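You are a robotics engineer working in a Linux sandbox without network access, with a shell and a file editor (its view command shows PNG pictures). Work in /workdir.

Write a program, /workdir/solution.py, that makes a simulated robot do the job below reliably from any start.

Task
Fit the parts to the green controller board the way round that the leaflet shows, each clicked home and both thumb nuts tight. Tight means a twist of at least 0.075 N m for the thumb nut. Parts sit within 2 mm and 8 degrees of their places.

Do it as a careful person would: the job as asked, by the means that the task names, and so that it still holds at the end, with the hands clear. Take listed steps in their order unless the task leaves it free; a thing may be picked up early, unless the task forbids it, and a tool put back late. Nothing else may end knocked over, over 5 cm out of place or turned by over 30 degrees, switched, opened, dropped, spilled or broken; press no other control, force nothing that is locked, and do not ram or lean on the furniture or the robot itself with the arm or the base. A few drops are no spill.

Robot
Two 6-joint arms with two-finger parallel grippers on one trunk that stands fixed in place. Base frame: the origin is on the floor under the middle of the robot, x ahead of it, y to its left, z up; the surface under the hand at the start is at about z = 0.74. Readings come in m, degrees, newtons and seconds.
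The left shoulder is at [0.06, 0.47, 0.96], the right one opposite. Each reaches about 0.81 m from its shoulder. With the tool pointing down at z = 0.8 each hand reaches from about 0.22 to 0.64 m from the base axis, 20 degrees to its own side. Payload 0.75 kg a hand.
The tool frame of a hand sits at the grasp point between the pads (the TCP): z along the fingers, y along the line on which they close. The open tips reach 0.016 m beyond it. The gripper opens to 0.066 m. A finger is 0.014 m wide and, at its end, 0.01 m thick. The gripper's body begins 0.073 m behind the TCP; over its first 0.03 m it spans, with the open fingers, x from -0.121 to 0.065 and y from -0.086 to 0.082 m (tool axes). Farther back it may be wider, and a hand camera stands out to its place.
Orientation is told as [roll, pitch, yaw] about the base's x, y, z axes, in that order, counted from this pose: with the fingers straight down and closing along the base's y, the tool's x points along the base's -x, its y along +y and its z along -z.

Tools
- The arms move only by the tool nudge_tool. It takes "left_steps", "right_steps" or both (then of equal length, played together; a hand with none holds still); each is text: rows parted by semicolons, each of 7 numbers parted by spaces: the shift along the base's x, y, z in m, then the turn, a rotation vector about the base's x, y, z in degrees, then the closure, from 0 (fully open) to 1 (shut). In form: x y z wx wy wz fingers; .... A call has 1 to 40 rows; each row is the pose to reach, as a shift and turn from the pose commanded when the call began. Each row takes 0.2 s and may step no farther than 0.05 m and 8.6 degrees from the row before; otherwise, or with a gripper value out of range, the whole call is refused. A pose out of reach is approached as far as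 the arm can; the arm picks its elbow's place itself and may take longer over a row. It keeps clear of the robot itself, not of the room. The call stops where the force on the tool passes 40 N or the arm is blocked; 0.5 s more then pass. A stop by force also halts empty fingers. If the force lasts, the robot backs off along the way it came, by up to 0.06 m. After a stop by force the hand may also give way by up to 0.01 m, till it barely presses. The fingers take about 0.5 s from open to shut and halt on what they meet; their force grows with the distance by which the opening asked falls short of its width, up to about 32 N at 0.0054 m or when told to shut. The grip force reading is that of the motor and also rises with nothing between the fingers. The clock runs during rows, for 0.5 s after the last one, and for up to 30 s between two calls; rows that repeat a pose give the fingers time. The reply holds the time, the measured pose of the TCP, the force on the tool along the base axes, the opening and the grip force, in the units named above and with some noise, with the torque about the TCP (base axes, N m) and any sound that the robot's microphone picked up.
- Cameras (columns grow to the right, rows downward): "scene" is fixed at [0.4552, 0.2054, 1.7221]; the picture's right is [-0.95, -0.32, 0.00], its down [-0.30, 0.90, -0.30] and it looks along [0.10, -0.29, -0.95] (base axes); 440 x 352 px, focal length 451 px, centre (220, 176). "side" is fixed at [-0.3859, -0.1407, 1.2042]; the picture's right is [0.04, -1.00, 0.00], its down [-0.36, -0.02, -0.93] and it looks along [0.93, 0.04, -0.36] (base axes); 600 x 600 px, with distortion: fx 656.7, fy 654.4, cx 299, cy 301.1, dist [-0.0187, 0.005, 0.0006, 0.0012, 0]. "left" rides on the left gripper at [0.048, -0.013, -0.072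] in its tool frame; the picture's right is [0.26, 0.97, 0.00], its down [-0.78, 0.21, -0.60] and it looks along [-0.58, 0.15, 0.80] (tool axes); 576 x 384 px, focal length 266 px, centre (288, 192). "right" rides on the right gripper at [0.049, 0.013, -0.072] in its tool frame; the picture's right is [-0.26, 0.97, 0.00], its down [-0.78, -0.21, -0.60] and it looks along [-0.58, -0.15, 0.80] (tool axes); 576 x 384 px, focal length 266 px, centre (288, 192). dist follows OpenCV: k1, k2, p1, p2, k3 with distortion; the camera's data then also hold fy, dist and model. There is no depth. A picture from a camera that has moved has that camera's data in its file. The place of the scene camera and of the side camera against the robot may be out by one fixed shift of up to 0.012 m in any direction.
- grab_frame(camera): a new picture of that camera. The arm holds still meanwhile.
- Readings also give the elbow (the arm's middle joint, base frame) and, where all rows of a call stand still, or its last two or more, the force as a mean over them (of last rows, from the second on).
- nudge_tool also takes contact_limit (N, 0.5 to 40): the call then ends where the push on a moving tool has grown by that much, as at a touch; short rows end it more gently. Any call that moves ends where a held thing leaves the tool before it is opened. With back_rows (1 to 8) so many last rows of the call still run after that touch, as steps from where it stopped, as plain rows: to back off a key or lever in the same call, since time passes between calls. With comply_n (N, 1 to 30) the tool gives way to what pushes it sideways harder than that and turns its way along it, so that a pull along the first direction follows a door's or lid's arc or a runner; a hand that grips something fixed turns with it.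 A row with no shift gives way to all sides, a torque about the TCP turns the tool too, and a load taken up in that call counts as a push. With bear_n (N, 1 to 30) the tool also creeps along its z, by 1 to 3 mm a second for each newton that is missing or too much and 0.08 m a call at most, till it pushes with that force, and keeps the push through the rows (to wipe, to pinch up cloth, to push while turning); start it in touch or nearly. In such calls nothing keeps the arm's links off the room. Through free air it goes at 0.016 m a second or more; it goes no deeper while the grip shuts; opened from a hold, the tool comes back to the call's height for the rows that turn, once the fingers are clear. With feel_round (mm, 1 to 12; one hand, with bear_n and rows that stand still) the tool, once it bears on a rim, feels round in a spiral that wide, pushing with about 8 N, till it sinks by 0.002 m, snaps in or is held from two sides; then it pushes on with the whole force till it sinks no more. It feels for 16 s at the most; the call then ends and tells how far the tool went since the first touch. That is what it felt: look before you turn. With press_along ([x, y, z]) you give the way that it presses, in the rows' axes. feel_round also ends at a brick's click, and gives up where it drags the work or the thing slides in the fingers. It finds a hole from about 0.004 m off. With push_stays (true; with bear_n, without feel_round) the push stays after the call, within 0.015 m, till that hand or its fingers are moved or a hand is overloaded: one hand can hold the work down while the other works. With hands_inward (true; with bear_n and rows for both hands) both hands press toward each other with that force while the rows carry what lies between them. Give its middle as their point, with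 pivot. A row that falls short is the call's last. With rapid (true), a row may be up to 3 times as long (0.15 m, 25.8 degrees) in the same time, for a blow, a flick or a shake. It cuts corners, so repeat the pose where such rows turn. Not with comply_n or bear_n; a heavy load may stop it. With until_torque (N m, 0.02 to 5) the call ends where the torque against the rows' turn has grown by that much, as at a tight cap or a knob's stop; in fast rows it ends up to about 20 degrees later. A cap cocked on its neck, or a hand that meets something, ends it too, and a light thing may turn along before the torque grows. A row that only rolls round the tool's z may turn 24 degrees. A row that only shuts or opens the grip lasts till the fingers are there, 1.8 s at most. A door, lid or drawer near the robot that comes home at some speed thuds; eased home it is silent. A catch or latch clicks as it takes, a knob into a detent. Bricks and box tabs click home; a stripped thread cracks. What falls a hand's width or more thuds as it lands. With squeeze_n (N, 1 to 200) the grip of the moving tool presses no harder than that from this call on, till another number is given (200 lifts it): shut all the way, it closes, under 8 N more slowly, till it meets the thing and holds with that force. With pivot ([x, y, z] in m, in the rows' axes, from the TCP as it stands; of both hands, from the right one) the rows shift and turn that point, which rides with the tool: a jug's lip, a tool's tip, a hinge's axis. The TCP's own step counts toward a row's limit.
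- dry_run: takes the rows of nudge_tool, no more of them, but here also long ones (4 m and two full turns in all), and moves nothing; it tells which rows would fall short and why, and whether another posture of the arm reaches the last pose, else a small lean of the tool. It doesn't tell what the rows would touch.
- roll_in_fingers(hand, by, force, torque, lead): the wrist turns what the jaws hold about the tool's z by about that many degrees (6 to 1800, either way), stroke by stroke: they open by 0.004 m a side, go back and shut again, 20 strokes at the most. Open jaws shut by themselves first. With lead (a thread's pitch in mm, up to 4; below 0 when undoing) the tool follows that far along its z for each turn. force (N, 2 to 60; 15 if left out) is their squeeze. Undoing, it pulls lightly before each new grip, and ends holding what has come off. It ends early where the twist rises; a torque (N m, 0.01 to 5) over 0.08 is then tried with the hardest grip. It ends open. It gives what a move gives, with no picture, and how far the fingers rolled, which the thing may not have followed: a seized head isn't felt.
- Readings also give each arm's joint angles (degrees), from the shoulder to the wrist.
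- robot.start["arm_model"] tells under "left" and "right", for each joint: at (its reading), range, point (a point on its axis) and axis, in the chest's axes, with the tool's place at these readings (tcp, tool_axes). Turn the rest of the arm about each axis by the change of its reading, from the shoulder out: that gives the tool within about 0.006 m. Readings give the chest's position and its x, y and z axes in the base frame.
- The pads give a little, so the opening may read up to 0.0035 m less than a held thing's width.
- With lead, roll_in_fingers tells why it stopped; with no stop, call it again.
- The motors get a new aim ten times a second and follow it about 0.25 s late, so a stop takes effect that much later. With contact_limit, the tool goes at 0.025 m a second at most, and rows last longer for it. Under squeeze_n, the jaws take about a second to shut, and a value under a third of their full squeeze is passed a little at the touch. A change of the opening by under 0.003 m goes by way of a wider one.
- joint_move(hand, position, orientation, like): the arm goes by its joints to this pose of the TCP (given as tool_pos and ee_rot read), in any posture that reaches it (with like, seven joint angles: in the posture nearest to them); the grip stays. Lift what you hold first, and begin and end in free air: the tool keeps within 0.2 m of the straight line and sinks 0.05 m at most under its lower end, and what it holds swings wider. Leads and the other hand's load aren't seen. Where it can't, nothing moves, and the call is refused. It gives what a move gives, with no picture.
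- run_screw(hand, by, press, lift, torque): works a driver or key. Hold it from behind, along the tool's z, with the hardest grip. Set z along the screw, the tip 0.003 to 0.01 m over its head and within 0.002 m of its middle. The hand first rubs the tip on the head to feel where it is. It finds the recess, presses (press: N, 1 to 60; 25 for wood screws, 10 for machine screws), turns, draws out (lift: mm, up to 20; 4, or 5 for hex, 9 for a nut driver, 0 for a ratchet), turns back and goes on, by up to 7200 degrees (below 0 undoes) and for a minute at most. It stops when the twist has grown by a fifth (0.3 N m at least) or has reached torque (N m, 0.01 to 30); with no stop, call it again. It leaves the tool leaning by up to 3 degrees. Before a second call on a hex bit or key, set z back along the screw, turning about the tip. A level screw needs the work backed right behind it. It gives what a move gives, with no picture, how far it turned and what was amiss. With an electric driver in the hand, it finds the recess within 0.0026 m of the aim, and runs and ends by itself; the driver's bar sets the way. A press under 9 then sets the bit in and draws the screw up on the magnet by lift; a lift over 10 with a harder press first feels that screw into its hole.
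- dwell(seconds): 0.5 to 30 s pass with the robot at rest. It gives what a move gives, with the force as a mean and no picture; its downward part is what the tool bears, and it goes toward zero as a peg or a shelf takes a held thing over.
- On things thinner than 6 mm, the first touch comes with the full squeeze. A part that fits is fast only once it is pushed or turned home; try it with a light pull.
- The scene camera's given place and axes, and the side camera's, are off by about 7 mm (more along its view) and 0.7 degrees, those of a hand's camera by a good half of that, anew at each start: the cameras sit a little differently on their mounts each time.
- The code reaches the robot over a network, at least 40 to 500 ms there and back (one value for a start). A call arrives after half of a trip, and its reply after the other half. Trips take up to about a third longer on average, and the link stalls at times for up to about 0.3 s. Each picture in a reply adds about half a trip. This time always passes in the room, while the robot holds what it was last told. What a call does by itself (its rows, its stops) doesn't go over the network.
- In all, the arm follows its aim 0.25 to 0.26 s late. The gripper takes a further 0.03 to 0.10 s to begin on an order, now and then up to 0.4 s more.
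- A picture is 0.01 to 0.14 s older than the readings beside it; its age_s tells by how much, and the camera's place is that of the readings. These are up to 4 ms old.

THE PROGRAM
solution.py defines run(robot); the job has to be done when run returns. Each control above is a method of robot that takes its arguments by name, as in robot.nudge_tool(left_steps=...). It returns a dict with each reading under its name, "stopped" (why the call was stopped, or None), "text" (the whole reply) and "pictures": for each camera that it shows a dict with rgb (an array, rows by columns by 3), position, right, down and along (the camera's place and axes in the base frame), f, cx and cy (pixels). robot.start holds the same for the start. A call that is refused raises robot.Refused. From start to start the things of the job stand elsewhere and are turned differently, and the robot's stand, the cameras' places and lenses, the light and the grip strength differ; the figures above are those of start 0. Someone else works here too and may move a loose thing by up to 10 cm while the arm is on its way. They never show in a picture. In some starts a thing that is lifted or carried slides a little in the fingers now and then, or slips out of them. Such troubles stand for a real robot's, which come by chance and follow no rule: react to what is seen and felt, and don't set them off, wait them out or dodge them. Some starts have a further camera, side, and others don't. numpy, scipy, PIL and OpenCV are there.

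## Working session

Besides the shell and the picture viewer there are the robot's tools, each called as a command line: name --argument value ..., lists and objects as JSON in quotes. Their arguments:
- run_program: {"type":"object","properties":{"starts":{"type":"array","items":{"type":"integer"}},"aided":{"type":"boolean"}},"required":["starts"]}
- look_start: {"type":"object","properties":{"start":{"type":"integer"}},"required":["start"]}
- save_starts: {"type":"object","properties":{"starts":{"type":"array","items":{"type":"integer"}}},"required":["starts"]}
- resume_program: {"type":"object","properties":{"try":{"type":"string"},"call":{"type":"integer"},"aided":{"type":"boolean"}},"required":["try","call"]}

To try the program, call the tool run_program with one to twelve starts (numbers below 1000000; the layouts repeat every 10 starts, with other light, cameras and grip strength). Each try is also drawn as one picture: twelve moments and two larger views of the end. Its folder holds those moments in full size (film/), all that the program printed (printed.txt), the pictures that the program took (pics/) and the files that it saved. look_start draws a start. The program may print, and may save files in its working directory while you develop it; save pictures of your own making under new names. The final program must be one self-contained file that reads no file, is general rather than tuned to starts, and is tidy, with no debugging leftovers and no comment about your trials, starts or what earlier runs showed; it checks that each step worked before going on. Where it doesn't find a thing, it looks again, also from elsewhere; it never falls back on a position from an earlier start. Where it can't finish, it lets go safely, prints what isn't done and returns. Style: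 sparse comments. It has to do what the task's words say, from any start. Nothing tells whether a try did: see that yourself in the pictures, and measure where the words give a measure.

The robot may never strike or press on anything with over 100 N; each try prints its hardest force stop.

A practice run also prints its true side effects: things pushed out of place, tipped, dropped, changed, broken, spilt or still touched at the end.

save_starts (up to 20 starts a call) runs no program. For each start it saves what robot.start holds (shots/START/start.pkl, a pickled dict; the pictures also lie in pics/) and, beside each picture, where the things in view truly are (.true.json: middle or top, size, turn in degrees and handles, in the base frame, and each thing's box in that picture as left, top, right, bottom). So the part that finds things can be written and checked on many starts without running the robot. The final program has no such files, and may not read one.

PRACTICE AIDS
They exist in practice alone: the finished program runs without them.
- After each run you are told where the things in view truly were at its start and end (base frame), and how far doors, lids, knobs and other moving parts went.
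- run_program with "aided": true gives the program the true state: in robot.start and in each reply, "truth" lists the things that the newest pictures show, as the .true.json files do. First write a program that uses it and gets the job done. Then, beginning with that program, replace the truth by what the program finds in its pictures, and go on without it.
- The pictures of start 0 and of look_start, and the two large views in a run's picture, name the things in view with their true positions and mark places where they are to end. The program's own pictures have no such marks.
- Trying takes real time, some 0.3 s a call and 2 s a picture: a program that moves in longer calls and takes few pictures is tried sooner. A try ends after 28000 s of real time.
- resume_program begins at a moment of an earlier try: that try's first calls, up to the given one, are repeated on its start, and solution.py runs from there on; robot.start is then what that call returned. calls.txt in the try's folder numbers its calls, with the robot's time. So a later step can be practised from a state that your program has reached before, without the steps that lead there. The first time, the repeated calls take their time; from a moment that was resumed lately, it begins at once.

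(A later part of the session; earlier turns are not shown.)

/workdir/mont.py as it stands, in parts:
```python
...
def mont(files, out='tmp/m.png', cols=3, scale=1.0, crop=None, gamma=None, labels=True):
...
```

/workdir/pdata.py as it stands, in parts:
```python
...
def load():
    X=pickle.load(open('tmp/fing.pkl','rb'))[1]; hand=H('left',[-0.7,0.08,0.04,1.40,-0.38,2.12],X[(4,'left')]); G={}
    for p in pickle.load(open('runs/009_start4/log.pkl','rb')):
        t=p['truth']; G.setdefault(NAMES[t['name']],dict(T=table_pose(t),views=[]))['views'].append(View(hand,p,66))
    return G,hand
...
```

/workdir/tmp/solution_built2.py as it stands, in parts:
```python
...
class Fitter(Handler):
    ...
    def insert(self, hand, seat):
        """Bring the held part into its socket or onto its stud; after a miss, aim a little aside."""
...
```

run_program --starts '[300,301,302,303,304,305,306,307,308,309]'

```text
start 300: the program ran to its end; ended at 1398 s after 881 calls; force stops 0; side effects: none; picture: runs/041_start300/film.png
truly, at the start (base frame, m): driver module middle [0.571, -0.091, 0.751], turned 170.0 degrees; driver module middle [0.4, -0.215, 0.751], turned 17.0 degrees; driver module middle [0.532, 0.009, 0.751], turned 62.0 degrees; plug-in relay middle [0.337, -0.103, 0.755], turned 34.0 degrees; plug-in relay middle [0.285, -0.196, 0.755], turned -133.0 degrees; processor module middle [0.626, 0.021, 0.747], turned 58.0 degrees; radio module middle [0.453, -0.097, 0.751], turned -53.0 degrees; wide terminal block middle [0.386, -0.139, 0.751], turned -17.0 degrees; narrow terminal block middle [0.412, -0.175, 0.751], turned -173.0 degrees; cartridge fuse middle [0.582, -0.01, 0.751], turned -142.0 degrees; display module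 middle [0.348, -0.352, 0.748], turned 67.0 degrees; thumb nut middle [0.561, 0.048, 0.746], turned 69.0 degrees; thumb nut middle [0.396, -0.019, 0.746], turned 129.0 degrees; push-on knob middle [0.405, -0.068, 0.748], turned -83.0 degrees; controller leaflet middle [0.743, -0.322, 0.873], turned -151.0 degrees
truly, at the end (base frame, m): driver module middle [0.605, -0.201, 0.775], turned -135.0 degrees; driver module middle [0.577, -0.229, 0.775], turned -135.0 degrees; driver module middle [0.549, -0.257, 0.775], turned -136.0 degrees; plug-in relay middle [0.484, -0.322, 0.78], turned -135.0 degrees; plug-in relay middle [0.517, -0.29, 0.78], turned -135.0 degrees; processor module middle [0.566, -0.176, 0.773], turned -135.0 degrees; radio module middle [0.526, -0.217, 0.776], turned -135.0 degrees; wide terminal block middle [0.536, -0.134, 0.774], turned -135.0 degrees; narrow terminal block middle [0.502, -0.168, 0.774], turned -135.0 degrees; cartridge fuse middle [0.466, -0.205, 0.773], turned 45.0 degrees; display module middle [0.467, -0.269, 0.773], turned -135.0 degrees; thumb nut middle [0.444, -0.292, 0.781], turned -2.0 degrees; thumb nut middle [0.491, -0.246, 0.781], turned 95.0 degrees; push-on knob middle [0.424, -0.248, 0.778], turned -119.0 degrees
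truly, parts that move: brown mailer left lid wing turns from 90 (shut) to 0 (open) degrees: 0 at the start, 0 to 0 on the way, 0 at the end; brown mailer left inner wall turns from 90 (shut) to 0 (open) degrees: -0 at the start, -0 to -0 on the way, -0 at the end
All parts are home and both nuts are tight.

start 301: the program ran to its end; ended at 1510 s after 923 calls; force stops 0; side effects: none; picture: runs/041_start301/film.png
truly, at the start (base frame, m): driver module middle [0.568, 0.033, 0.751], turned -101.0 degrees; driver module middle [0.508, -0.048, 0.751], turned 128.0 degrees; driver module middle [0.486, 0.014, 0.751], turned -145.0 degrees; plug-in relay middle [0.445, -0.165, 0.755], turned 0.0 degrees; plug-in relay middle [0.34, -0.239, 0.755], turned -167.0 degrees; processor module middle [0.408, -0.358, 0.747], turned 107.0 degrees; radio module middle [0.629, -0.066, 0.751], turned -112.0 degrees; wide terminal block middle [0.543, 0.124, 0.751], turned -150.0 degrees; narrow terminal block middle [0.304, -0.37, 0.751], turned -176.0 degrees; cartridge fuse middle [0.291, -0.137, 0.751], turned -82.0 degrees; display module middle [0.395, -0.091, 0.748], turned 142.0 degrees; thumb nut middle [0.466, -0.124, 0.746], turned -97.0 degrees; thumb nut middle [0.534, 0.074, 0.746], turned -177.0 degrees; push-on knob middle [0.324, -0.194, 0.748], turned -116.0 degrees; controller leaflet middle [0.597, -0.4, 0.873], turned -133.0 degrees
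truly, at the end (base frame, m): driver module middle [0.549, -0.257, 0.775], turned -135.0 degrees; driver module middle [0.578, -0.228, 0.776], turned -135.0 degrees; driver module middle [0.605, -0.201, 0.775], turned -135.0 degrees; plug-in relay middle [0.484, -0.322, 0.78], turned -135.0 degrees; plug-in relay middle [0.516, -0.289, 0.78], turned -135.0 degrees; processor module middle [0.566, -0.176, 0.771], turned -135.0 degrees; radio module middle [0.525, -0.217, 0.776], turned -136.0 degrees; wide terminal block middle [0.536, -0.134, 0.774], turned -135.0 degrees; narrow terminal block middle [0.502, -0.168, 0.774], turned -135.0 degrees; cartridge fuse middle [0.466, -0.205, 0.773], turned -135.0 degrees; display module middle [0.467, -0.269, 0.773], turned -135.0 degrees; thumb nut middle [0.491, -0.246, 0.781], turned 40.0 degrees; thumb nut middle [0.444, -0.292, 0.781], turned -111.0 degrees; push-on knob middle [0.424, -0.248, 0.778], turned -132.0 degrees; controller leaflet middle [0.597, -0.4, 0.873], turned -133.0 degrees
truly, parts that move: brown mailer left inner wall turns from 90 (shut) to 0 (open) degrees: -0 at the start, -0 to -0 on the way, -0 at the end; brown mailer left lid wing turns from 90 (shut) to 0 (open) degrees: 0 at the start, 0 to 0 on the way, 0 at the end
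All parts are home and both nuts are tight.

start 302: the program ran to its end; ended at 1267 s after 844 calls; force stops 0; side effects: none; picture: runs/041_start302/film.png
truly, at the start (base frame, m): driver module middle [0.37, -0.098, 0.751], turned 178.0 degrees; driver module middle [0.674, -0.132, 0.751], turned 91.0 degrees; driver module middle [0.599, -0.089, 0.751], turned -16.0 degrees; plug-in relay middle [0.314, -0.151, 0.755], turned 119.0 degrees; plug-in relay middle [0.284, -0.251, 0.755], turned -22.0 degrees; processor module middle [0.57, 0.089, 0.747], turned -102.0 degrees; radio module middle [0.259, -0.127, 0.751], turned -111.0 degrees; wide terminal block middle [0.321, -0.463, 0.751], turned -18.0 degrees; narrow terminal block middle [0.373, -0.044, 0.751], turned 159.0 degrees; cartridge fuse middle [0.47, 0.037, 0.751], turned 101.0 degrees; display module middle [0.447, -0.1, 0.748], turned 146.0 degrees; thumb nut middle [0.55, -0.036, 0.746], turned 66.0 degrees; thumb nut middle [0.579, 0.008, 0.746], turned -136.0 degrees; push-on knob middle [0.372, -0.336, 0.748], turned 85.0 degrees; controller leaflet middle [0.589, -0.477, 0.873], turned -141.0 degrees
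truly, at the end (base frame, m): driver module middle [0.606, -0.2, 0.776], turned -135.0 degrees; driver module middle [0.549, -0.257, 0.775], turned -135.0 degrees; driver module middle [0.577, -0.229, 0.775], turned -135.0 degrees; plug-in relay middle [0.517, -0.29, 0.78], turned -135.0 degrees; plug-in relay middle [0.484, -0.322, 0.78], turned -135.0 degrees; processor module middle [0.566, -0.177, 0.771], turned -135.0 degrees; radio module middle [0.526, -0.217, 0.777], turned -134.0 degrees; wide terminal block middle [0.536, -0.134, 0.774], turned -135.0 degrees; narrow terminal block middle [0.502, -0.168, 0.774], turned -135.0 degrees; cartridge fuse middle [0.466, -0.205, 0.774], turned -135.0 degrees; display module middle [0.467, -0.269, 0.773], turned -135.0 degrees; thumb nut middle [0.491, -0.246, 0.781], turned 92.0 degrees; thumb nut middle [0.444, -0.292, 0.781], turned 170.0 degrees; push-on knob middle [0.424, -0.248, 0.778], turned 90.0 degrees; controller leaflet middle [0.589, -0.477, 0.873], turned -141.0 degrees
truly, parts that move: brown mailer left lid wing turns from 90 (shut) to 0 (open) degrees: 0 at the start, 0 to 0 on the way, 0 at the end; brown mailer left inner wall turns from 90 (shut) to 0 (open) degrees: -0 at the start, -0 to -0 on the way, -0 at the end; brown mailer tuck flap turns from 90 (shut) to 0 (open) degrees: -0 at the start, -0 to -0 on the way, -0 at the end; brown mailer lid turns from 90 (shut) to 0 (open) degrees: -0 at the start, -0 to -0 on the way, -0 at the end
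All parts are home and both nuts are tight.

start 303: the program ran to its end; ended at 1536 s after 952 calls; force stops 0; side effects: none; picture: runs/041_start303/film.png
truly, at the start (base frame, m): driver module middle [0.516, 0.002, 0.751], turned -172.0 degrees; driver module middle [0.365, -0.158, 0.751], turned 116.0 degrees; driver module middle [0.51, 0.122, 0.751], turned -176.0 degrees; plug-in relay middle [0.31, -0.084, 0.755], turned -23.0 degrees; plug-in relay middle [0.193, -0.32, 0.755], turned -32.0 degrees; processor module middle [0.651, -0.075, 0.747], turned 86.0 degrees; radio module middle [0.274, -0.293, 0.751], turned -55.0 degrees; wide terminal block middle [0.345, -0.254, 0.751], turned -11.0 degrees; narrow terminal block middle [0.303, -0.171, 0.751], turned 22.0 degrees; cartridge fuse middle [0.262, -0.16, 0.751], turned 163.0 degrees; display module middle [0.421, -0.071, 0.748], turned -129.0 degrees; thumb nut middle [0.252, -0.26, 0.746], turned -27.0 degrees; thumb nut middle [0.397, -0.027, 0.746], turned -155.0 degrees; push-on knob middle [0.21, -0.13, 0.748], turned -39.0 degrees; controller leaflet middle [0.563, -0.387, 0.873], turned -144.0 degrees; mailer leaflet middle [0.204, -0.809, 0.873], turned -135.0 degrees
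truly, at the end (base frame, m): driver module middle [0.542, -0.194, 0.775], turned -135.0 degrees; driver module middle [0.571, -0.165, 0.775], turned -135.0 degrees; driver module middle [0.513, -0.222, 0.775], turned -135.0 degrees; plug-in relay middle [0.481, -0.254, 0.78], turned -135.0 degrees; plug-in relay middle [0.449, -0.287, 0.78], turned -135.0 degrees; processor module middle [0.531, -0.141, 0.772], turned -135.0 degrees; radio module middle [0.491, -0.181, 0.777], turned -135.0 degrees; wide terminal block middle [0.501, -0.098, 0.774], turned -136.0 degrees; narrow terminal block middle [0.467, -0.132, 0.774], turned -135.0 degrees; cartridge fuse middle [0.431, -0.17, 0.773], turned -135.0 degrees; display module middle [0.433, -0.234, 0.773], turned -136.0 degrees; thumb nut middle [0.409, -0.257, 0.781], turned 18.0 degrees; thumb nut middle [0.456, -0.21, 0.781], turned -176.0 degrees; push-on knob middle [0.389, -0.212, 0.778], turned 9.0 degrees; controller leaflet middle [0.563, -0.387, 0.873], turned -144.0 degrees
All parts are home and both nuts are tight.

start 304: the program ran to its end; ended at 1271 s after 1017 calls; force stops 0; side effects: none; picture: runs/041_start304/film.png
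truly, at the start (base frame, m): driver module middle [0.318, 0.096, 0.751], turned -118.0 degrees; driver module middle [0.33, 0.391, 0.751], turned -133.0 degrees; driver module middle [0.319, 0.344, 0.751], turned -28.0 degrees; plug-in relay middle [0.53, -0.057, 0.755], turned 58.0 degrees; plug-in relay middle [0.298, 0.139, 0.755], turned -89.0 degrees; processor module middle [0.509, 0.485, 0.747], turned 77.0 degrees; radio module middle [0.388, 0.323, 0.751], turned -112.0 degrees; wide terminal block middle [0.421, 0.377, 0.751], turned 121.0 degrees; narrow terminal block middle [0.424, 0.449, 0.751], turned 81.0 degrees; cartridge fuse middle [0.406, 0.274, 0.751], turned -26.0 degrees; display module middle [0.382, 0.022, 0.748], turned -146.0 degrees; thumb nut middle [0.368, 0.156, 0.746], turned 97.0 degrees; thumb nut middle [0.361, 0.277, 0.746], turned 177.0 degrees; push-on knob middle [0.395, 0.113, 0.748], turned -9.0 degrees; brown mailer left inner wall middle [0.385, -0.264, 0.741], turned to -0.0 degrees (shut 90.0, open 0.0); brown mailer left wall top middle [0.385, -0.293, 0.741], turned to -0.0 degrees (shut 90.0, open 0.0)
truly, at the end (base frame, m): driver module middle [0.57, 0.287, 0.775], turned -90.0 degrees; driver module middle [0.57, 0.247, 0.775], turned -90.0 degrees; driver module middle [0.57, 0.206, 0.775], turned -90.0 degrees; plug-in relay middle [0.57, 0.115, 0.78], turned -90.0 degrees; plug-in relay middle [0.57, 0.161, 0.78], turned -90.0 degrees; processor module middle [0.525, 0.276, 0.773], turned -90.0 degrees; radio module middle [0.525, 0.219, 0.776], turned -90.0 degrees; wide terminal block middle [0.474, 0.285, 0.774], turned -91.0 degrees; narrow terminal block middle [0.473, 0.236, 0.774], turned -90.0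 degrees; cartridge fuse middle [0.475, 0.185, 0.773], turned 90.0 degrees; display module middle [0.521, 0.141, 0.773], turned -90.0 degrees; thumb nut middle [0.521, 0.108, 0.781], turned 105.0 degrees; thumb nut middle [0.521, 0.174, 0.781], turned -171.0 degrees; push-on knob middle [0.475, 0.124, 0.778], turned -19.0 degrees; brown mailer left front ear middle [0.314, -0.333, 0.741], turned to -0.0 degrees (shut 90.0, open 0.0); brown mailer front wall middle [0.312, -0.428, 0.741], turned to 0.0 degrees (shut 90.0, open 0.0)
truly, parts that move: brown mailer left inner wall turns from 90 (shut) to 0 (open) degrees: -0 at the start, -0 to -0 on the way, -0 at the end; brown mailer left wall top turns from 90 (shut) to 0 (open) degrees: -0 at the start, -0 to -0 on the way, -0 at the end; brown mailer left front ear turns from 90 (shut) to 0 (open) degrees: -0 at the start, -0 to -0 on the way, -0 at the end; brown mailer front wall turns from 90 (shut) to 0 (open) degrees: 0 at the start, 0 to 0 on the way, 0 at the end; brown mailer left outer wall turns from 90 (shut) to 0 (open) degrees: -0 at the start, -0 to -0 on the way, -0 at the end
All parts are home and both nuts are tight.

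start 305: the program ran to its end; ended at 1276 s after 820 calls; force stops 0; side effects: none; picture: runs/041_start305/film.png
truly, at the start (base frame, m): driver module middle [0.383, 0.198, 0.751], turned -159.0 degrees; driver module middle [0.343, 0.503, 0.751], turned -146.0 degrees; driver module middle [0.298, 0.375, 0.751], turned -17.0 degrees; plug-in relay middle [0.444, -0.06, 0.755], turned 179.0 degrees; plug-in relay middle [0.412, -0.003, 0.755], turned 60.0 degrees; processor module middle [0.496, 0.45, 0.747], turned -124.0 degrees; radio module middle [0.385, 0.25, 0.751], turned 174.0 degrees; wide terminal block middle [0.397, 0.504, 0.751], turned -153.0 degrees; narrow terminal block middle [0.383, 0.383, 0.751], turned -75.0 degrees; cartridge fuse middle [0.388, 0.327, 0.751], turned 6.0 degrees; display module middle [0.394, 0.084, 0.748], turned -70.0 degrees; thumb nut middle [0.325, 0.25, 0.746], turned 82.0 degrees; thumb nut middle [0.49, 0.036, 0.746], turned 60.0 degrees; push-on knob middle [0.317, 0.207, 0.748], turned 177.0 degrees; brown mailer left inner wall middle [0.385, -0.264, 0.741], turned to -0.0 degrees (shut 90.0, open 0.0); brown mailer left wall top middle [0.385, -0.293, 0.741], turned to -0.0 degrees (shut 90.0, open 0.0)
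truly, at the end (base frame, m): driver module middle [0.57, 0.287, 0.776], turned -90.0 degrees; driver module middle [0.57, 0.246, 0.775], turned -90.0 degrees; driver module middle [0.57, 0.206, 0.775], turned -90.0 degrees; plug-in relay middle [0.57, 0.16, 0.78], turned -91.0 degrees; plug-in relay middle [0.57, 0.115, 0.78], turned -90.0 degrees; processor module middle [0.525, 0.276, 0.772], turned -90.0 degrees; radio module middle [0.525, 0.219, 0.777], turned -90.0 degrees; wide terminal block middle [0.473, 0.284, 0.774], turned -90.0 degrees; narrow terminal block middle [0.473, 0.236, 0.774], turned -89.0 degrees; cartridge fuse middle [0.475, 0.185, 0.774], turned -90.0 degrees; display module middle [0.521, 0.14, 0.772], turned -89.0 degrees; thumb nut middle [0.521, 0.174, 0.781], turned 93.0 degrees; thumb nut middle [0.521, 0.107, 0.781], turned 28.0 degrees; push-on knob middle [0.475, 0.124, 0.778], turned 166.0 degrees; brown mailer left front ear middle [0.314, -0.333, 0.741], turned to -0.0 degrees (shut 90.0, open 0.0); brown mailer front wall middle [0.312, -0.428, 0.741], turned to 0.0 degrees (shut 90.0, open 0.0)
truly, parts that move: brown mailer left inner wall turns from 90 (shut) to 0 (open) degrees: -0 at the start, -0 to -0 on the way, -0 at the end; brown mailer left wall top turns from 90 (shut) to 0 (open) degrees: -0 at the start, -0 to -0 on the way, -0 at the end; brown mailer left front ear turns from 90 (shut) to 0 (open) degrees: -0 at the start, -0 to -0 on the way, -0 at the end; brown mailer front wall turns from 90 (shut) to 0 (open) degrees: 0 at the start, 0 to 0 on the way, 0 at the end; brown mailer left outer wall turns from 90 (shut) to 0 (open) degrees: -0 at the start, -0 to -0 on the way, -0 at the end
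All parts are home and both nuts are tight.

start 306: the program ran to its end; ended at 2050 s after 1107 calls; force stops 0; side effects: none; picture: runs/041_start306/film.png
truly, at the start (base frame, m): driver module middle [0.492, 0.08, 0.751], turned -92.0 degrees; driver module middle [0.646, 0.133, 0.751], turned 119.0 degrees; driver module middle [0.406, -0.036, 0.751], turned 177.0 degrees; plug-in relay middle [0.317, -0.345, 0.755], turned 60.0 degrees; plug-in relay middle [0.285, -0.152, 0.755], turned 147.0 degrees; processor module middle [0.505, -0.076, 0.747], turned -4.0 degrees; radio module middle [0.45, -0.335, 0.751], turned 116.0 degrees; wide terminal block middle [0.475, -0.029, 0.751], turned -27.0 degrees; narrow terminal block middle [0.462, 0.035, 0.751], turned 157.0 degrees; cartridge fuse middle [0.499, -0.291, 0.751], turned -163.0 degrees; display module middle [0.584, 0.074, 0.748], turned -97.0 degrees; thumb nut middle [0.533, -0.033, 0.746], turned 122.0 degrees; thumb nut middle [0.523, 0.124, 0.746], turned 31.0 degrees; push-on knob middle [0.43, -0.122, 0.748], turned 145.0 degrees; controller leaflet middle [0.644, -0.352, 0.873], turned -134.0 degrees; brown mailer left inner wall middle [0.156, -0.388, 0.741], turned to -0.0 degrees (shut 90.0, open 0.0)
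truly, at the end (base frame, m): driver module middle [0.62, -0.187, 0.775], turned -135.0 degrees; driver module middle [0.648, -0.158, 0.775], turned -135.0 degrees; driver module middle [0.676, -0.13, 0.775], turned -135.0 degrees; plug-in relay middle [0.554, -0.251, 0.78], turned -135.0 degrees; plug-in relay middle [0.587, -0.219, 0.78], turned -135.0 degrees; processor module middle [0.636, -0.106, 0.771], turned -135.0 degrees; radio module middle [0.596, -0.146, 0.777], turned -135.0 degrees; wide terminal block middle [0.607, -0.063, 0.774], turned -135.0 degrees; narrow terminal block middle [0.573, -0.097, 0.774], turned -135.0 degrees; cartridge fuse middle [0.537, -0.135, 0.773], turned -135.0 degrees; display module middle [0.539, -0.198, 0.773], turned -135.0 degrees; thumb nut middle [0.562, -0.175, 0.781], turned 98.0 degrees; thumb nut middle [0.515, -0.222, 0.781], turned -46.0 degrees; push-on knob middle [0.495, -0.177, 0.778], turned 130.0 degrees; brown mailer left inner wall middle [0.156, -0.388, 0.741], turned to -0.0 degrees (shut 90.0, open 0.0); brown mailer left back ear middle [0.158, -0.487, 0.741], turned to 0.0 degrees (shut 90.0, open 0.0)
truly, parts that move: brown mailer left inner wall turns from 90 (shut) to 0 (open) degrees: -0 at the start, -0 to -0 on the way, -0 at the end; brown mailer lid turns from 90 (shut) to 0 (open) degrees: -0 at the start, -0 to -0 on the way, -0 at the end; brown mailer left wall top turns from 90 (shut) to 0 (open) degrees: -0 at the start, -0 to -0 on the way, -0 at the end; brown mailer left lid wing turns from 90 (shut) to 0 (open) degrees: 0 at the start, 0 to 0 on the way, 0 at the end; brown mailer left back ear turns from 90 (shut) to 0 (open) degrees: 0 at the start, 0 to 0 on the way, 0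 at the end
All parts are home and both nuts are tight.

start 307: the program ran to its end; ended at 1105 s after 753 calls; force stops 0; side effects: none; picture: runs/041_start307/film.png
truly, at the start (base frame, m): driver module middle [0.335, 0.351, 0.751], turned -75.0 degrees; driver module middle [0.308, 0.491, 0.751], turned 144.0 degrees; driver module middle [0.306, 0.228, 0.751], turned -169.0 degrees; plug-in relay middle [0.367, 0.165, 0.755], turned -47.0 degrees; plug-in relay middle [0.379, 0.231, 0.755], turned -110.0 degrees; processor module middle [0.441, 0.433, 0.747], turned -24.0 degrees; radio module middle [0.347, 0.286, 0.751], turned -98.0 degrees; wide terminal block middle [0.422, 0.071, 0.751], turned 99.0 degrees; narrow terminal block middle [0.307, 0.186, 0.751], turned 85.0 degrees; cartridge fuse middle [0.363, 0.024, 0.751], turned -94.0 degrees; display module middle [0.53, 0.474, 0.748], turned -57.0 degrees; thumb nut middle [0.372, 0.34, 0.746], turned -3.0 degrees; thumb nut middle [0.467, -0.061, 0.746], turned -40.0 degrees; push-on knob middle [0.308, 0.115, 0.748], turned -8.0 degrees; brown mailer left inner wall middle [0.385, -0.263, 0.741], turned to -0.0 degrees (shut 90.0, open 0.0); brown mailer left wall top middle [0.385, -0.292, 0.741], turned to -0.0 degrees (shut 90.0, open 0.0)
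truly, at the end (base frame, m): driver module middle [0.57, 0.286, 0.775], turned -90.0 degrees; driver module middle [0.57, 0.246, 0.775], turned -90.0 degrees; driver module middle [0.57, 0.206, 0.776], turned -90.0 degrees; plug-in relay middle [0.569, 0.161, 0.78], turned -90.0 degrees; plug-in relay middle [0.57, 0.115, 0.78], turned -91.0 degrees; processor module middle [0.525, 0.276, 0.773], turned -90.0 degrees; radio module middle [0.525, 0.218, 0.776], turned -90.0 degrees; wide terminal block middle [0.473, 0.285, 0.774], turned -90.0 degrees; narrow terminal block middle [0.473, 0.237, 0.774], turned -91.0 degrees; cartridge fuse middle [0.475, 0.185, 0.773], turned -90.0 degrees; display module middle [0.521, 0.141, 0.773], turned -90.0 degrees; thumb nut middle [0.521, 0.174, 0.781], turned -14.0 degrees; thumb nut middle [0.521, 0.108, 0.781], turned 14.0 degrees; push-on knob middle [0.475, 0.125, 0.778], turned 21.0 degrees; brown mailer left front ear middle [0.314, -0.333, 0.741], turned to -0.0 degrees (shut 90.0, open 0.0); brown mailer front wall middle [0.313, -0.427, 0.741], turned to 0.0 degrees (shut 90.0, open 0.0)
truly, parts that move: brown mailer left inner wall turns from 90 (shut) to 0 (open) degrees: -0 at the start, -0 to -0 on the way, -0 at the end; brown mailer left wall top turns from 90 (shut) to 0 (open) degrees: -0 at the start, -0 to -0 on the way, -0 at the end; brown mailer left front ear turns from 90 (shut) to 0 (open) degrees: -0 at the start, -0 to -0 on the way, -0 at the end; brown mailer front wall turns from 90 (shut) to 0 (open) degrees: 0 at the start, 0 to 0 on the way, 0 at the end; brown mailer left outer wall turns from 90 (shut) to 0 (open) degrees: -0 at the start, -0 to -0 on the way, -0 at the end
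All parts are home and both nuts are tight.

start 308: the program ran to its end; ended at 1411 s after 831 calls; force stops 0; side effects: none; picture: runs/041_start308/film.png
truly, at the start (base frame, m): driver module middle [0.608, -0.099, 0.751], turned -154.0 degrees; driver module middle [0.559, -0.029, 0.751], turned -14.0 degrees; driver module middle [0.641, -0.06, 0.751], turned 7.0 degrees; plug-in relay middle [0.405, -0.357, 0.755], turned 133.0 degrees; plug-in relay middle [0.449, -0.08, 0.755], turned -23.0 degrees; processor module middle [0.663, -0.128, 0.747], turned -22.0 degrees; radio module middle [0.523, 0.111, 0.751], turned 130.0 degrees; wide terminal block middle [0.441, 0.006, 0.751], turned 0.0 degrees; narrow terminal block middle [0.575, 0.016, 0.751], turned -25.0 degrees; cartridge fuse middle [0.49, -0.069, 0.751], turned -74.0 degrees; display module middle [0.317, -0.153, 0.748], turned -67.0 degrees; thumb nut middle [0.326, -0.049, 0.746], turned 143.0 degrees; thumb nut middle [0.347, -0.086, 0.746], turned -63.0 degrees; push-on knob middle [0.376, -0.218, 0.748], turned -8.0 degrees; controller leaflet middle [0.593, -0.444, 0.873], turned -151.0 degrees
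truly, at the end (base frame, m): driver module middle [0.606, -0.201, 0.775], turned -135.0 degrees; driver module middle [0.577, -0.229, 0.775], turned -135.0 degrees; driver module middle [0.549, -0.257, 0.775], turned -135.0 degrees; plug-in relay middle [0.484, -0.322, 0.78], turned -135.0 degrees; plug-in relay middle [0.517, -0.29, 0.78], turned -135.0 degrees; processor module middle [0.699, -0.072, 0.747], turned -90.0 degrees; radio module middle [0.526, -0.217, 0.776], turned -133.0 degrees; wide terminal block middle [0.536, -0.134, 0.774], turned -135.0 degrees; narrow terminal block middle [0.502, -0.168, 0.774], turned -135.0 degrees; cartridge fuse middle [0.466, -0.205, 0.773], turned 44.0 degrees; display module middle [0.468, -0.269, 0.773], turned -135.0 degrees; thumb nut middle [0.491, -0.246, 0.781], turned 106.0 degrees; thumb nut middle [0.444, -0.292, 0.781], turned -102.0 degrees; push-on knob middle [0.424, -0.248, 0.778], turned -24.0 degrees; controller leaflet middle [0.593, -0.444, 0.873], turned -151.0 degrees
truly, parts that move: brown mailer left inner wall turns from 90 (shut) to 0 (open) degrees: -0 at the start, -0 to -0 on the way, -0 at the end; brown mailer left lid wing turns from 90 (shut) to 0 (open) degrees: 0 at the start, 0 to 0 on the way, 0 at the end
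Not done: the processor at (-72, 2); the processor is out of reach.

start 309: the program ran to its end; ended at 1280 s after 805 calls; force stops 0; side effects: none; picture: runs/041_start309/film.png
truly, at the start (base frame, m): driver module middle [0.552, 0.095, 0.751], turned 176.0 degrees; driver module middle [0.393, -0.105, 0.751], turned 28.0 degrees; driver module middle [0.407, -0.04, 0.751], turned 172.0 degrees; plug-in relay middle [0.37, -0.263, 0.755], turned -21.0 degrees; plug-in relay middle [0.564, -0.058, 0.755], turned -117.0 degrees; processor module middle [0.613, 0.089, 0.747], turned -128.0 degrees; radio module middle [0.309, -0.073, 0.751], turned 27.0 degrees; wide terminal block middle [0.406, -0.181, 0.751], turned -114.0 degrees; narrow terminal block middle [0.396, 0.018, 0.751], turned -106.0 degrees; cartridge fuse middle [0.324, -0.185, 0.751], turned -41.0 degrees; display module middle [0.513, 0.016, 0.748], turned 132.0 degrees; thumb nut middle [0.452, -0.328, 0.746], turned 53.0 degrees; thumb nut middle [0.44, -0.136, 0.746], turned -133.0 degrees; push-on knob middle [0.352, -0.306, 0.748], turned 166.0 degrees; controller leaflet middle [0.705, -0.347, 0.873], turned -138.0 degrees
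truly, at the end (base frame, m): driver module middle [0.584, -0.222, 0.775], turned -136.0 degrees; driver module middle [0.612, -0.194, 0.775], turned -135.0 degrees; driver module middle [0.641, -0.166, 0.775], turned -135.0 degrees; plug-in relay middle [0.552, -0.254, 0.78], turned -135.0 degrees; plug-in relay middle [0.519, -0.287, 0.78], turned -135.0 degrees; processor module middle [0.601, -0.141, 0.772], turned -135.0 degrees; radio module middle [0.561, -0.181, 0.777], turned -135.0 degrees; wide terminal block middle [0.571, -0.098, 0.774], turned -135.0 degrees; narrow terminal block middle [0.537, -0.132, 0.774], turned -135.0 degrees; cartridge fuse middle [0.502, -0.17, 0.773], turned -135.0 degrees; display module middle [0.503, -0.234, 0.772], turned -135.0 degrees; thumb nut middle [0.48, -0.257, 0.781], turned 58.0 degrees; thumb nut middle [0.526, -0.21, 0.781], turned -148.0 degrees; push-on knob middle [0.459, -0.213, 0.778], turned 150.0 degrees
truly, parts that move: brown mailer left inner wall turns from 90 (shut) to 0 (open) degrees: -0 at the start, -0 to -0 on the way, -0 at the end; brown mailer left outer wall turns from 90 (shut) to 0 (open) degrees: -0 at the start, -0 to -0 on the way, -0 at the end
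All parts are home and both nuts are tight.
```

```bash
cd /workdir && cmp solution.py tmp/solution_built2.py && echo is_built2; ls runs/041_start308 | head; ls runs/041_start308/pics | wc -l; ls runs/041_start308/pics | sed -n 1,8p; sed -n 1,5p runs/041_start308/calls.txt | cut -c1-200; grep -c . runs/041_start308/calls.txt; grep -i "heard\|thud\|left the tool" runs/041_start30*/calls.txt | head
```

```text
is_built2
calls.txt
film
film.png
pics
printed.txt
solution.py
262
000_left.json
000_left.png
000_right.json
000_right.png
000_scene.json
000_scene.png
000_side.json
000_side.png
1 2.1 s joint_move
2 3.6 s joint_move
3 4.9 s nudge_tool
4 6.1 s nudge_tool
5 8.0 s nudge_tool
831
```

View /workdir/runs/041_start308/film.png

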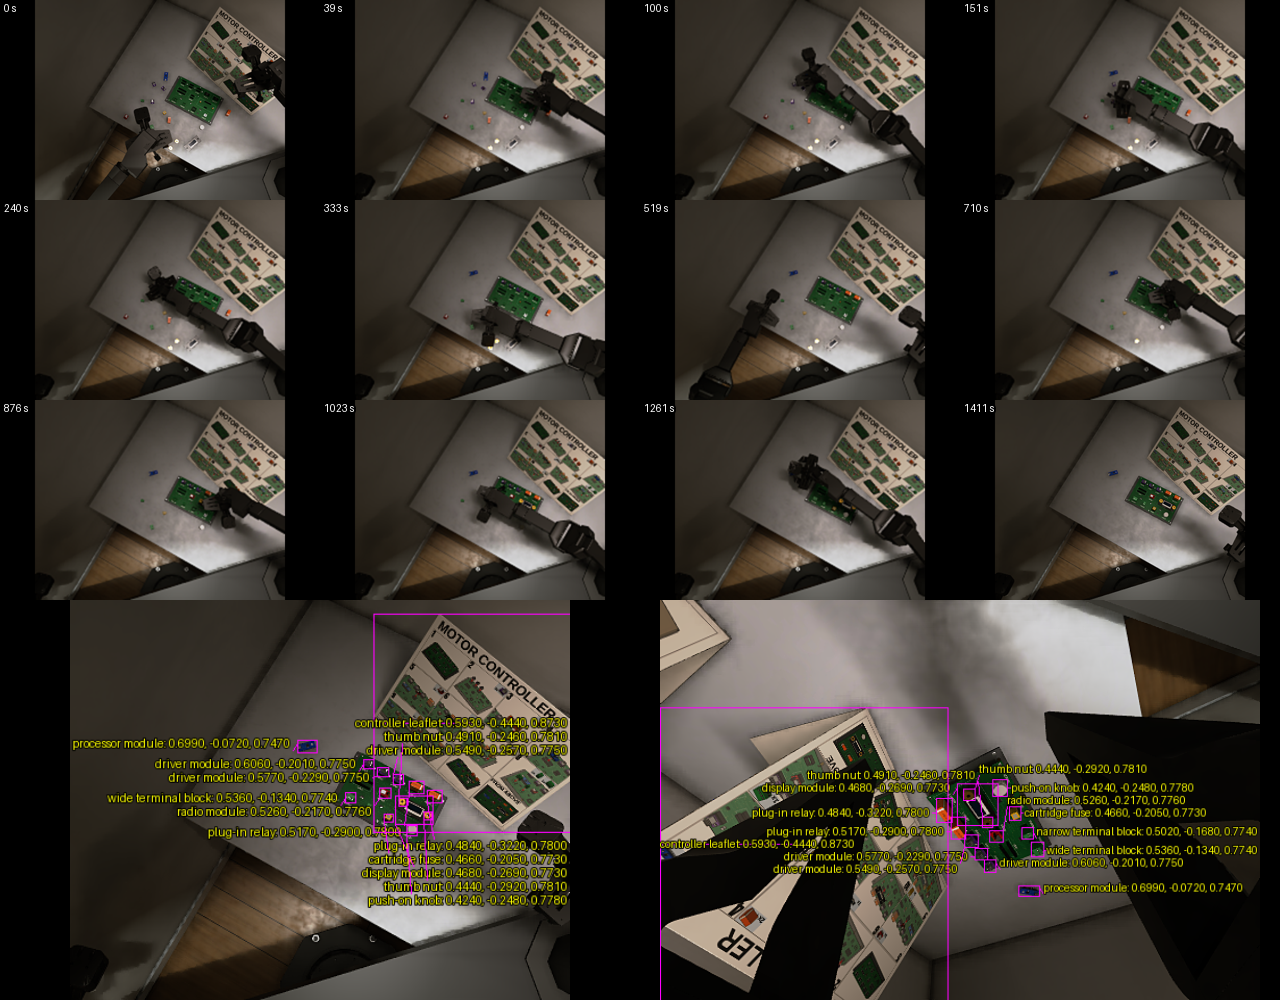

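```bash
cd /workdir && awk '$2>140 && $2<420 && /grab/' runs/041_start308/calls.txt | tr '\n' ';'; echo; ls runs/041_start308/pics/*.png | sed -n 20,70p | xargs -n1 basename | tr '\n' ' '; sed -n 1,30p mont.py
```

```text
89 155.7 s grab_frame;94 163.2 s grab_frame;104 175.9 s grab_frame;106 177.8 s grab_frame;109 188.0 s grab_frame;130 218.1 s grab_frame;135 229.8 s grab_frame;150 249.2 s grab_frame;152 251.2 s grab_frame;155 257.6 s grab_frame;168 277.3 s grab_frame;173 289.3 s grab_frame;178 295.0 s grab_frame;180 297.0 s grab_frame;183 302.0 s grab_frame;199 325.0 s grab_frame;204 334.6 s grab_frame;209 340.6 s grab_frame;211 342.5 s grab_frame;214 348.7 s grab_frame;230 371.9 s grab_frame;235 379.0 s grab_frame;240 384.6 s grab_frame;242 386.5 s grab_frame;245 392.1 s grab_frame;261 416.9 s grab_frame;
056_right.png 058_right.png 060_right.png 063_right.png 065_right.png 069_right.png 076_right.png 082_right.png 084_right.png 089_right.png 109_right.png 115_right.png 126_right.png 128_right.png 132_right.png 156_right.png 162_right.png 178_right.png 180_right.png 184_right.png 198_right.png 204_right.png 209_right.png 211_right.png 215_right.png 232_right.png 238_right.png 243_right.png 245_right.png 248_right.png 266_right.png 271_right.png 276_right.png 278_right.png 282_right.png 299_right.png 303_right.png 308_right.png 310_right.png 314_right.png 319_left.png 321_left.png 323_left.png 326_left.png 330_left.png 335_left.png 340_left.png 343_left.png 346_left.png 359_right.png 365_right.png import sys, cv2, numpy as np
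def mont(files, out='tmp/m.png', cols=3, scale=1.0, crop=None, gamma=None, labels=True):
    ims=[]
    for f in files:
        im=cv2.imread(f) if isinstance(f,str) else f
        if crop: im=im[crop[1]:crop[3],crop[0]:crop[2]]
        if gamma: im=(255*(im/255.)**gamma).astype(np.uint8)
        im=cv2.resize(im,None,fx=scale,fy=scale,interpolation=cv2.INTER_CUBIC)
        if labels and isinstance(f,str): cv2.putText(im,f.split('/')[-1][:-4],(3,12),0,0.45,(0,255,255),1)
        ims.append(im)
    h=max(i.shape[0] for i in ims); w=max(i.shape[1] for i in ims)
    rows=(len(ims)+cols-1)//cols
    M=np.zeros((rows*h,min(cols,len(ims))*w,3),np.uint8)
    for k,im in enumerate(ims):
        M[k//cols*h:k//cols*h+im.shape[0],k%cols*w:k%cols*w+im.shape[1]]=im
    cv2.imwrite(out,M)
if __name__=='__main__':
    import argparse
    a=argparse.ArgumentParser(); a.add_argument('files',nargs='+'); a.add_argument('-c',type=int,default=3); a.add_argument('-s',type=float,default=1); a.add_argument('-g',type=float); a.add_argument('--crop',type=int,nargs=4); a.add_argument('-o',default='tmp/m.png')
    a=a.parse_args(); mont(a.files,a.o,a.c,a.s,a.crop,a.g)
```

```bash
cd /workdir && P=runs/041_start308/pics; python mont.py $P/{156,162,178,180,184,198,204,209,266,271,276,278}_right.png -c 4 -s 0.8 -g 0.7
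```

```text
(no output)
```

View /workdir/tmp/m.png

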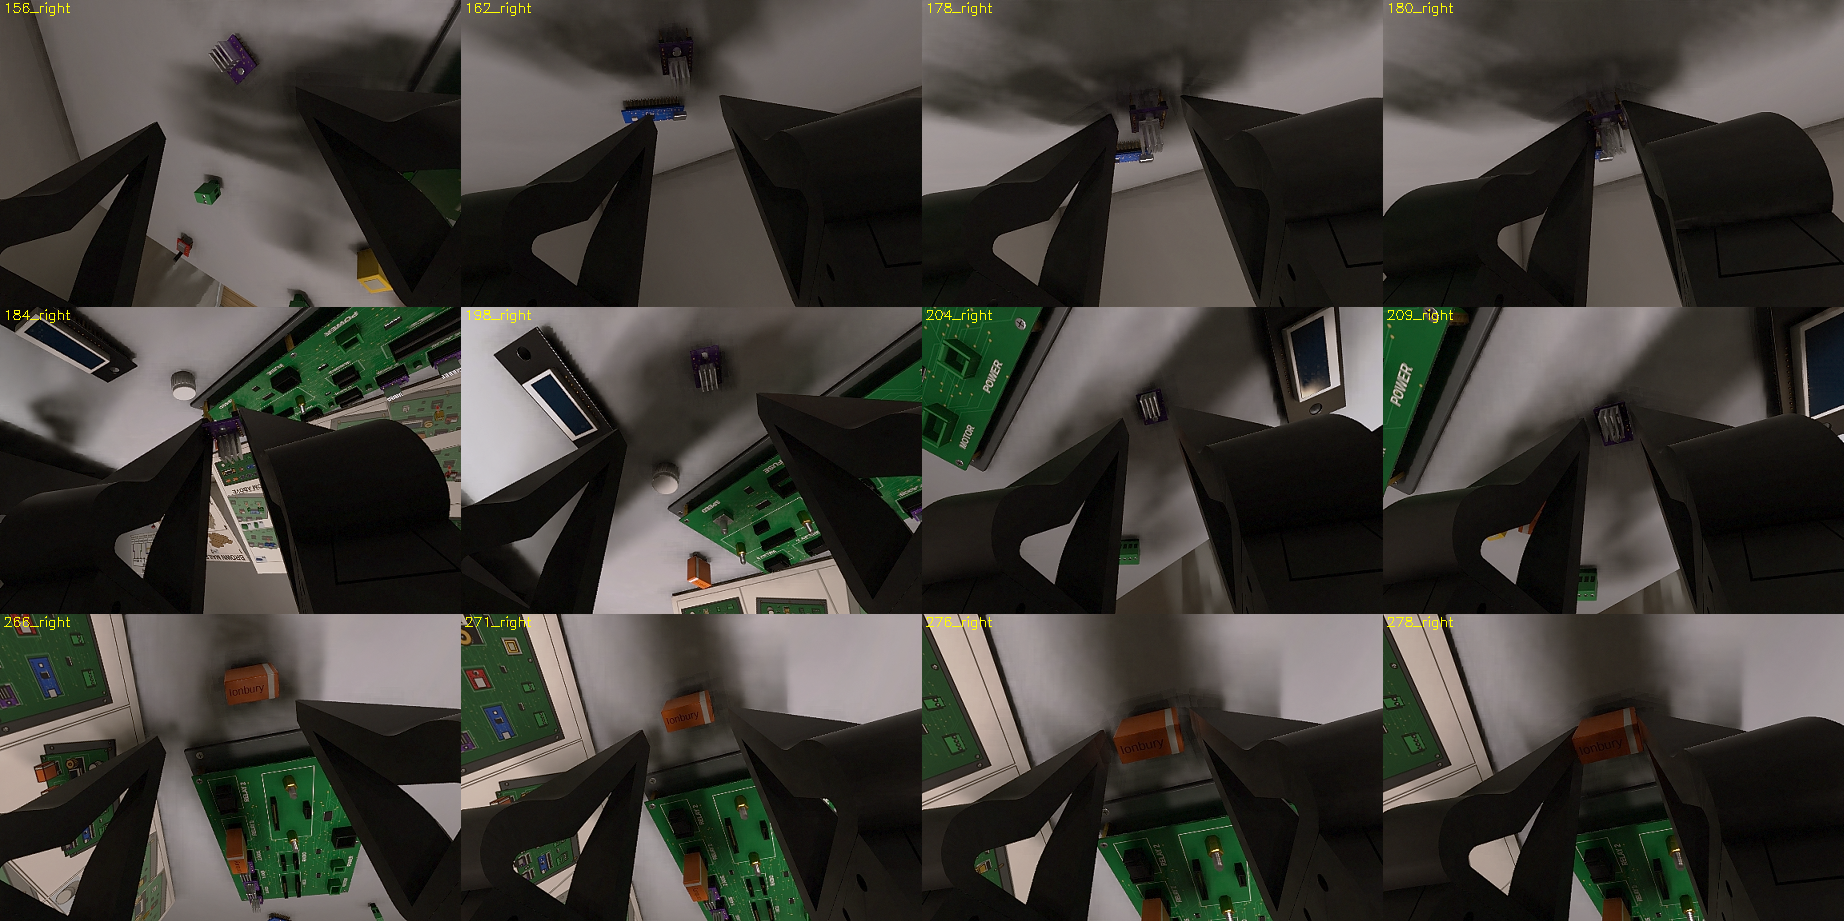

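```bash
cd /workdir && cat > tmp/q2.py <<'E'
import sys,json,cv2,numpy as np; sys.path.insert(0,'/workdir')
from mont import mont
P='runs/041_start308/pics/'; ims=[]
for n in sys.argv[1:]:
    im=cv2.imread(P+n+'_right.png'); c=json.load(open(P+n+'_right.json')); im=(255*(im/255.)**0.7).astype(np.uint8)
    for p,col in(((.663,-.128,.747),(0,255,0)),((.699,-.072,.747),(0,0,255))):
        d=np.array(p)-c['position']; z=d@c['along']
        if z>0.01: cv2.circle(im,(int(c['cx']+c['f']*(d@c['right'])/z),int(c['cy']+c['f']*(d@c['down'])/z)),int(c['f']*.026/z),col,1)
    cv2.putText(im,n+' '+str(np.round(np.array(c['position'])*1000)),(3,12),0,0.45,(0,255,255),1); ims.append(im)
mont(ims,cols=4,scale=0.8)
E
python tmp/q2.py 056 060 063 065 076 082 109 115 126 128 132 156; sed -n 60,135p runs/041_start308/calls.txt | awk '{printf "%s:%s:%s ",$1,$2,substr($4,1,4)}'
```

```text
60:108.3:nudg 61:108.4:grab 62:110.6:nudg 63:111.8:nudg 64:113.1:nudg 65:114.3:nudg 66:114.6:grab 67:116.4:nudg 68:116.6:grab 69:118.7:nudg 70:127.5:nudg 71:129.3:nudg 72:129.5:grab 73:131.3:nudg 74:132.6:nudg 75:133.8:nudg 76:135.1:nudg 77:136.3:nudg 78:137.6:nudg 79:138.8:nudg 80:140.1:nudg 81:141.3:nudg 82:142.6:nudg 83:144.1:nudg 84:145.5:nudg 85:146.8:nudg 86:151.0:nudg 87:153.1:nudg 88:155.6:nudg 89:155.7:grab 90:158.0:nudg 91:159.7:nudg 92:161.2:nudg 93:163.0:nudg 94:163.2:grab 95:165.3:nudg 96:166.5:nudg 97:167.8:nudg 98:169.1:nudg 99:170.3:nudg 100:172.0:nudg 101:173.2:nudg 102:174.5:nudg 103:175.7:nudg 104:175.9:grab 105:177.7:nudg 106:177.8:grab 107:180.1:nudg 108:187.8:nudg 109:188.0:grab 110:189.8:nudg 111:191.1:nudg 112:192.3:nudg 113:193.6:nudg 114:195.1:nudg 115:196.7:nudg 116:198.0:nudg 117:199.2:nudg 118:200.5:nudg 119:201.8:nudg 120:203.0:nudg 121:204.3:nudg 122:205.5:nudg 123:206.8:nudg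 124:208.2:nudg 125:209.7:nudg 126:211.0:nudg 127:214.6:nudg 128:216.5:nudg 129:217.9:nudg 130:218.1:grab 131:221.8:nudg 132:223.3:nudg 133:227.5:nudg 134:229.6:nudg 135:229.8:grab 
```

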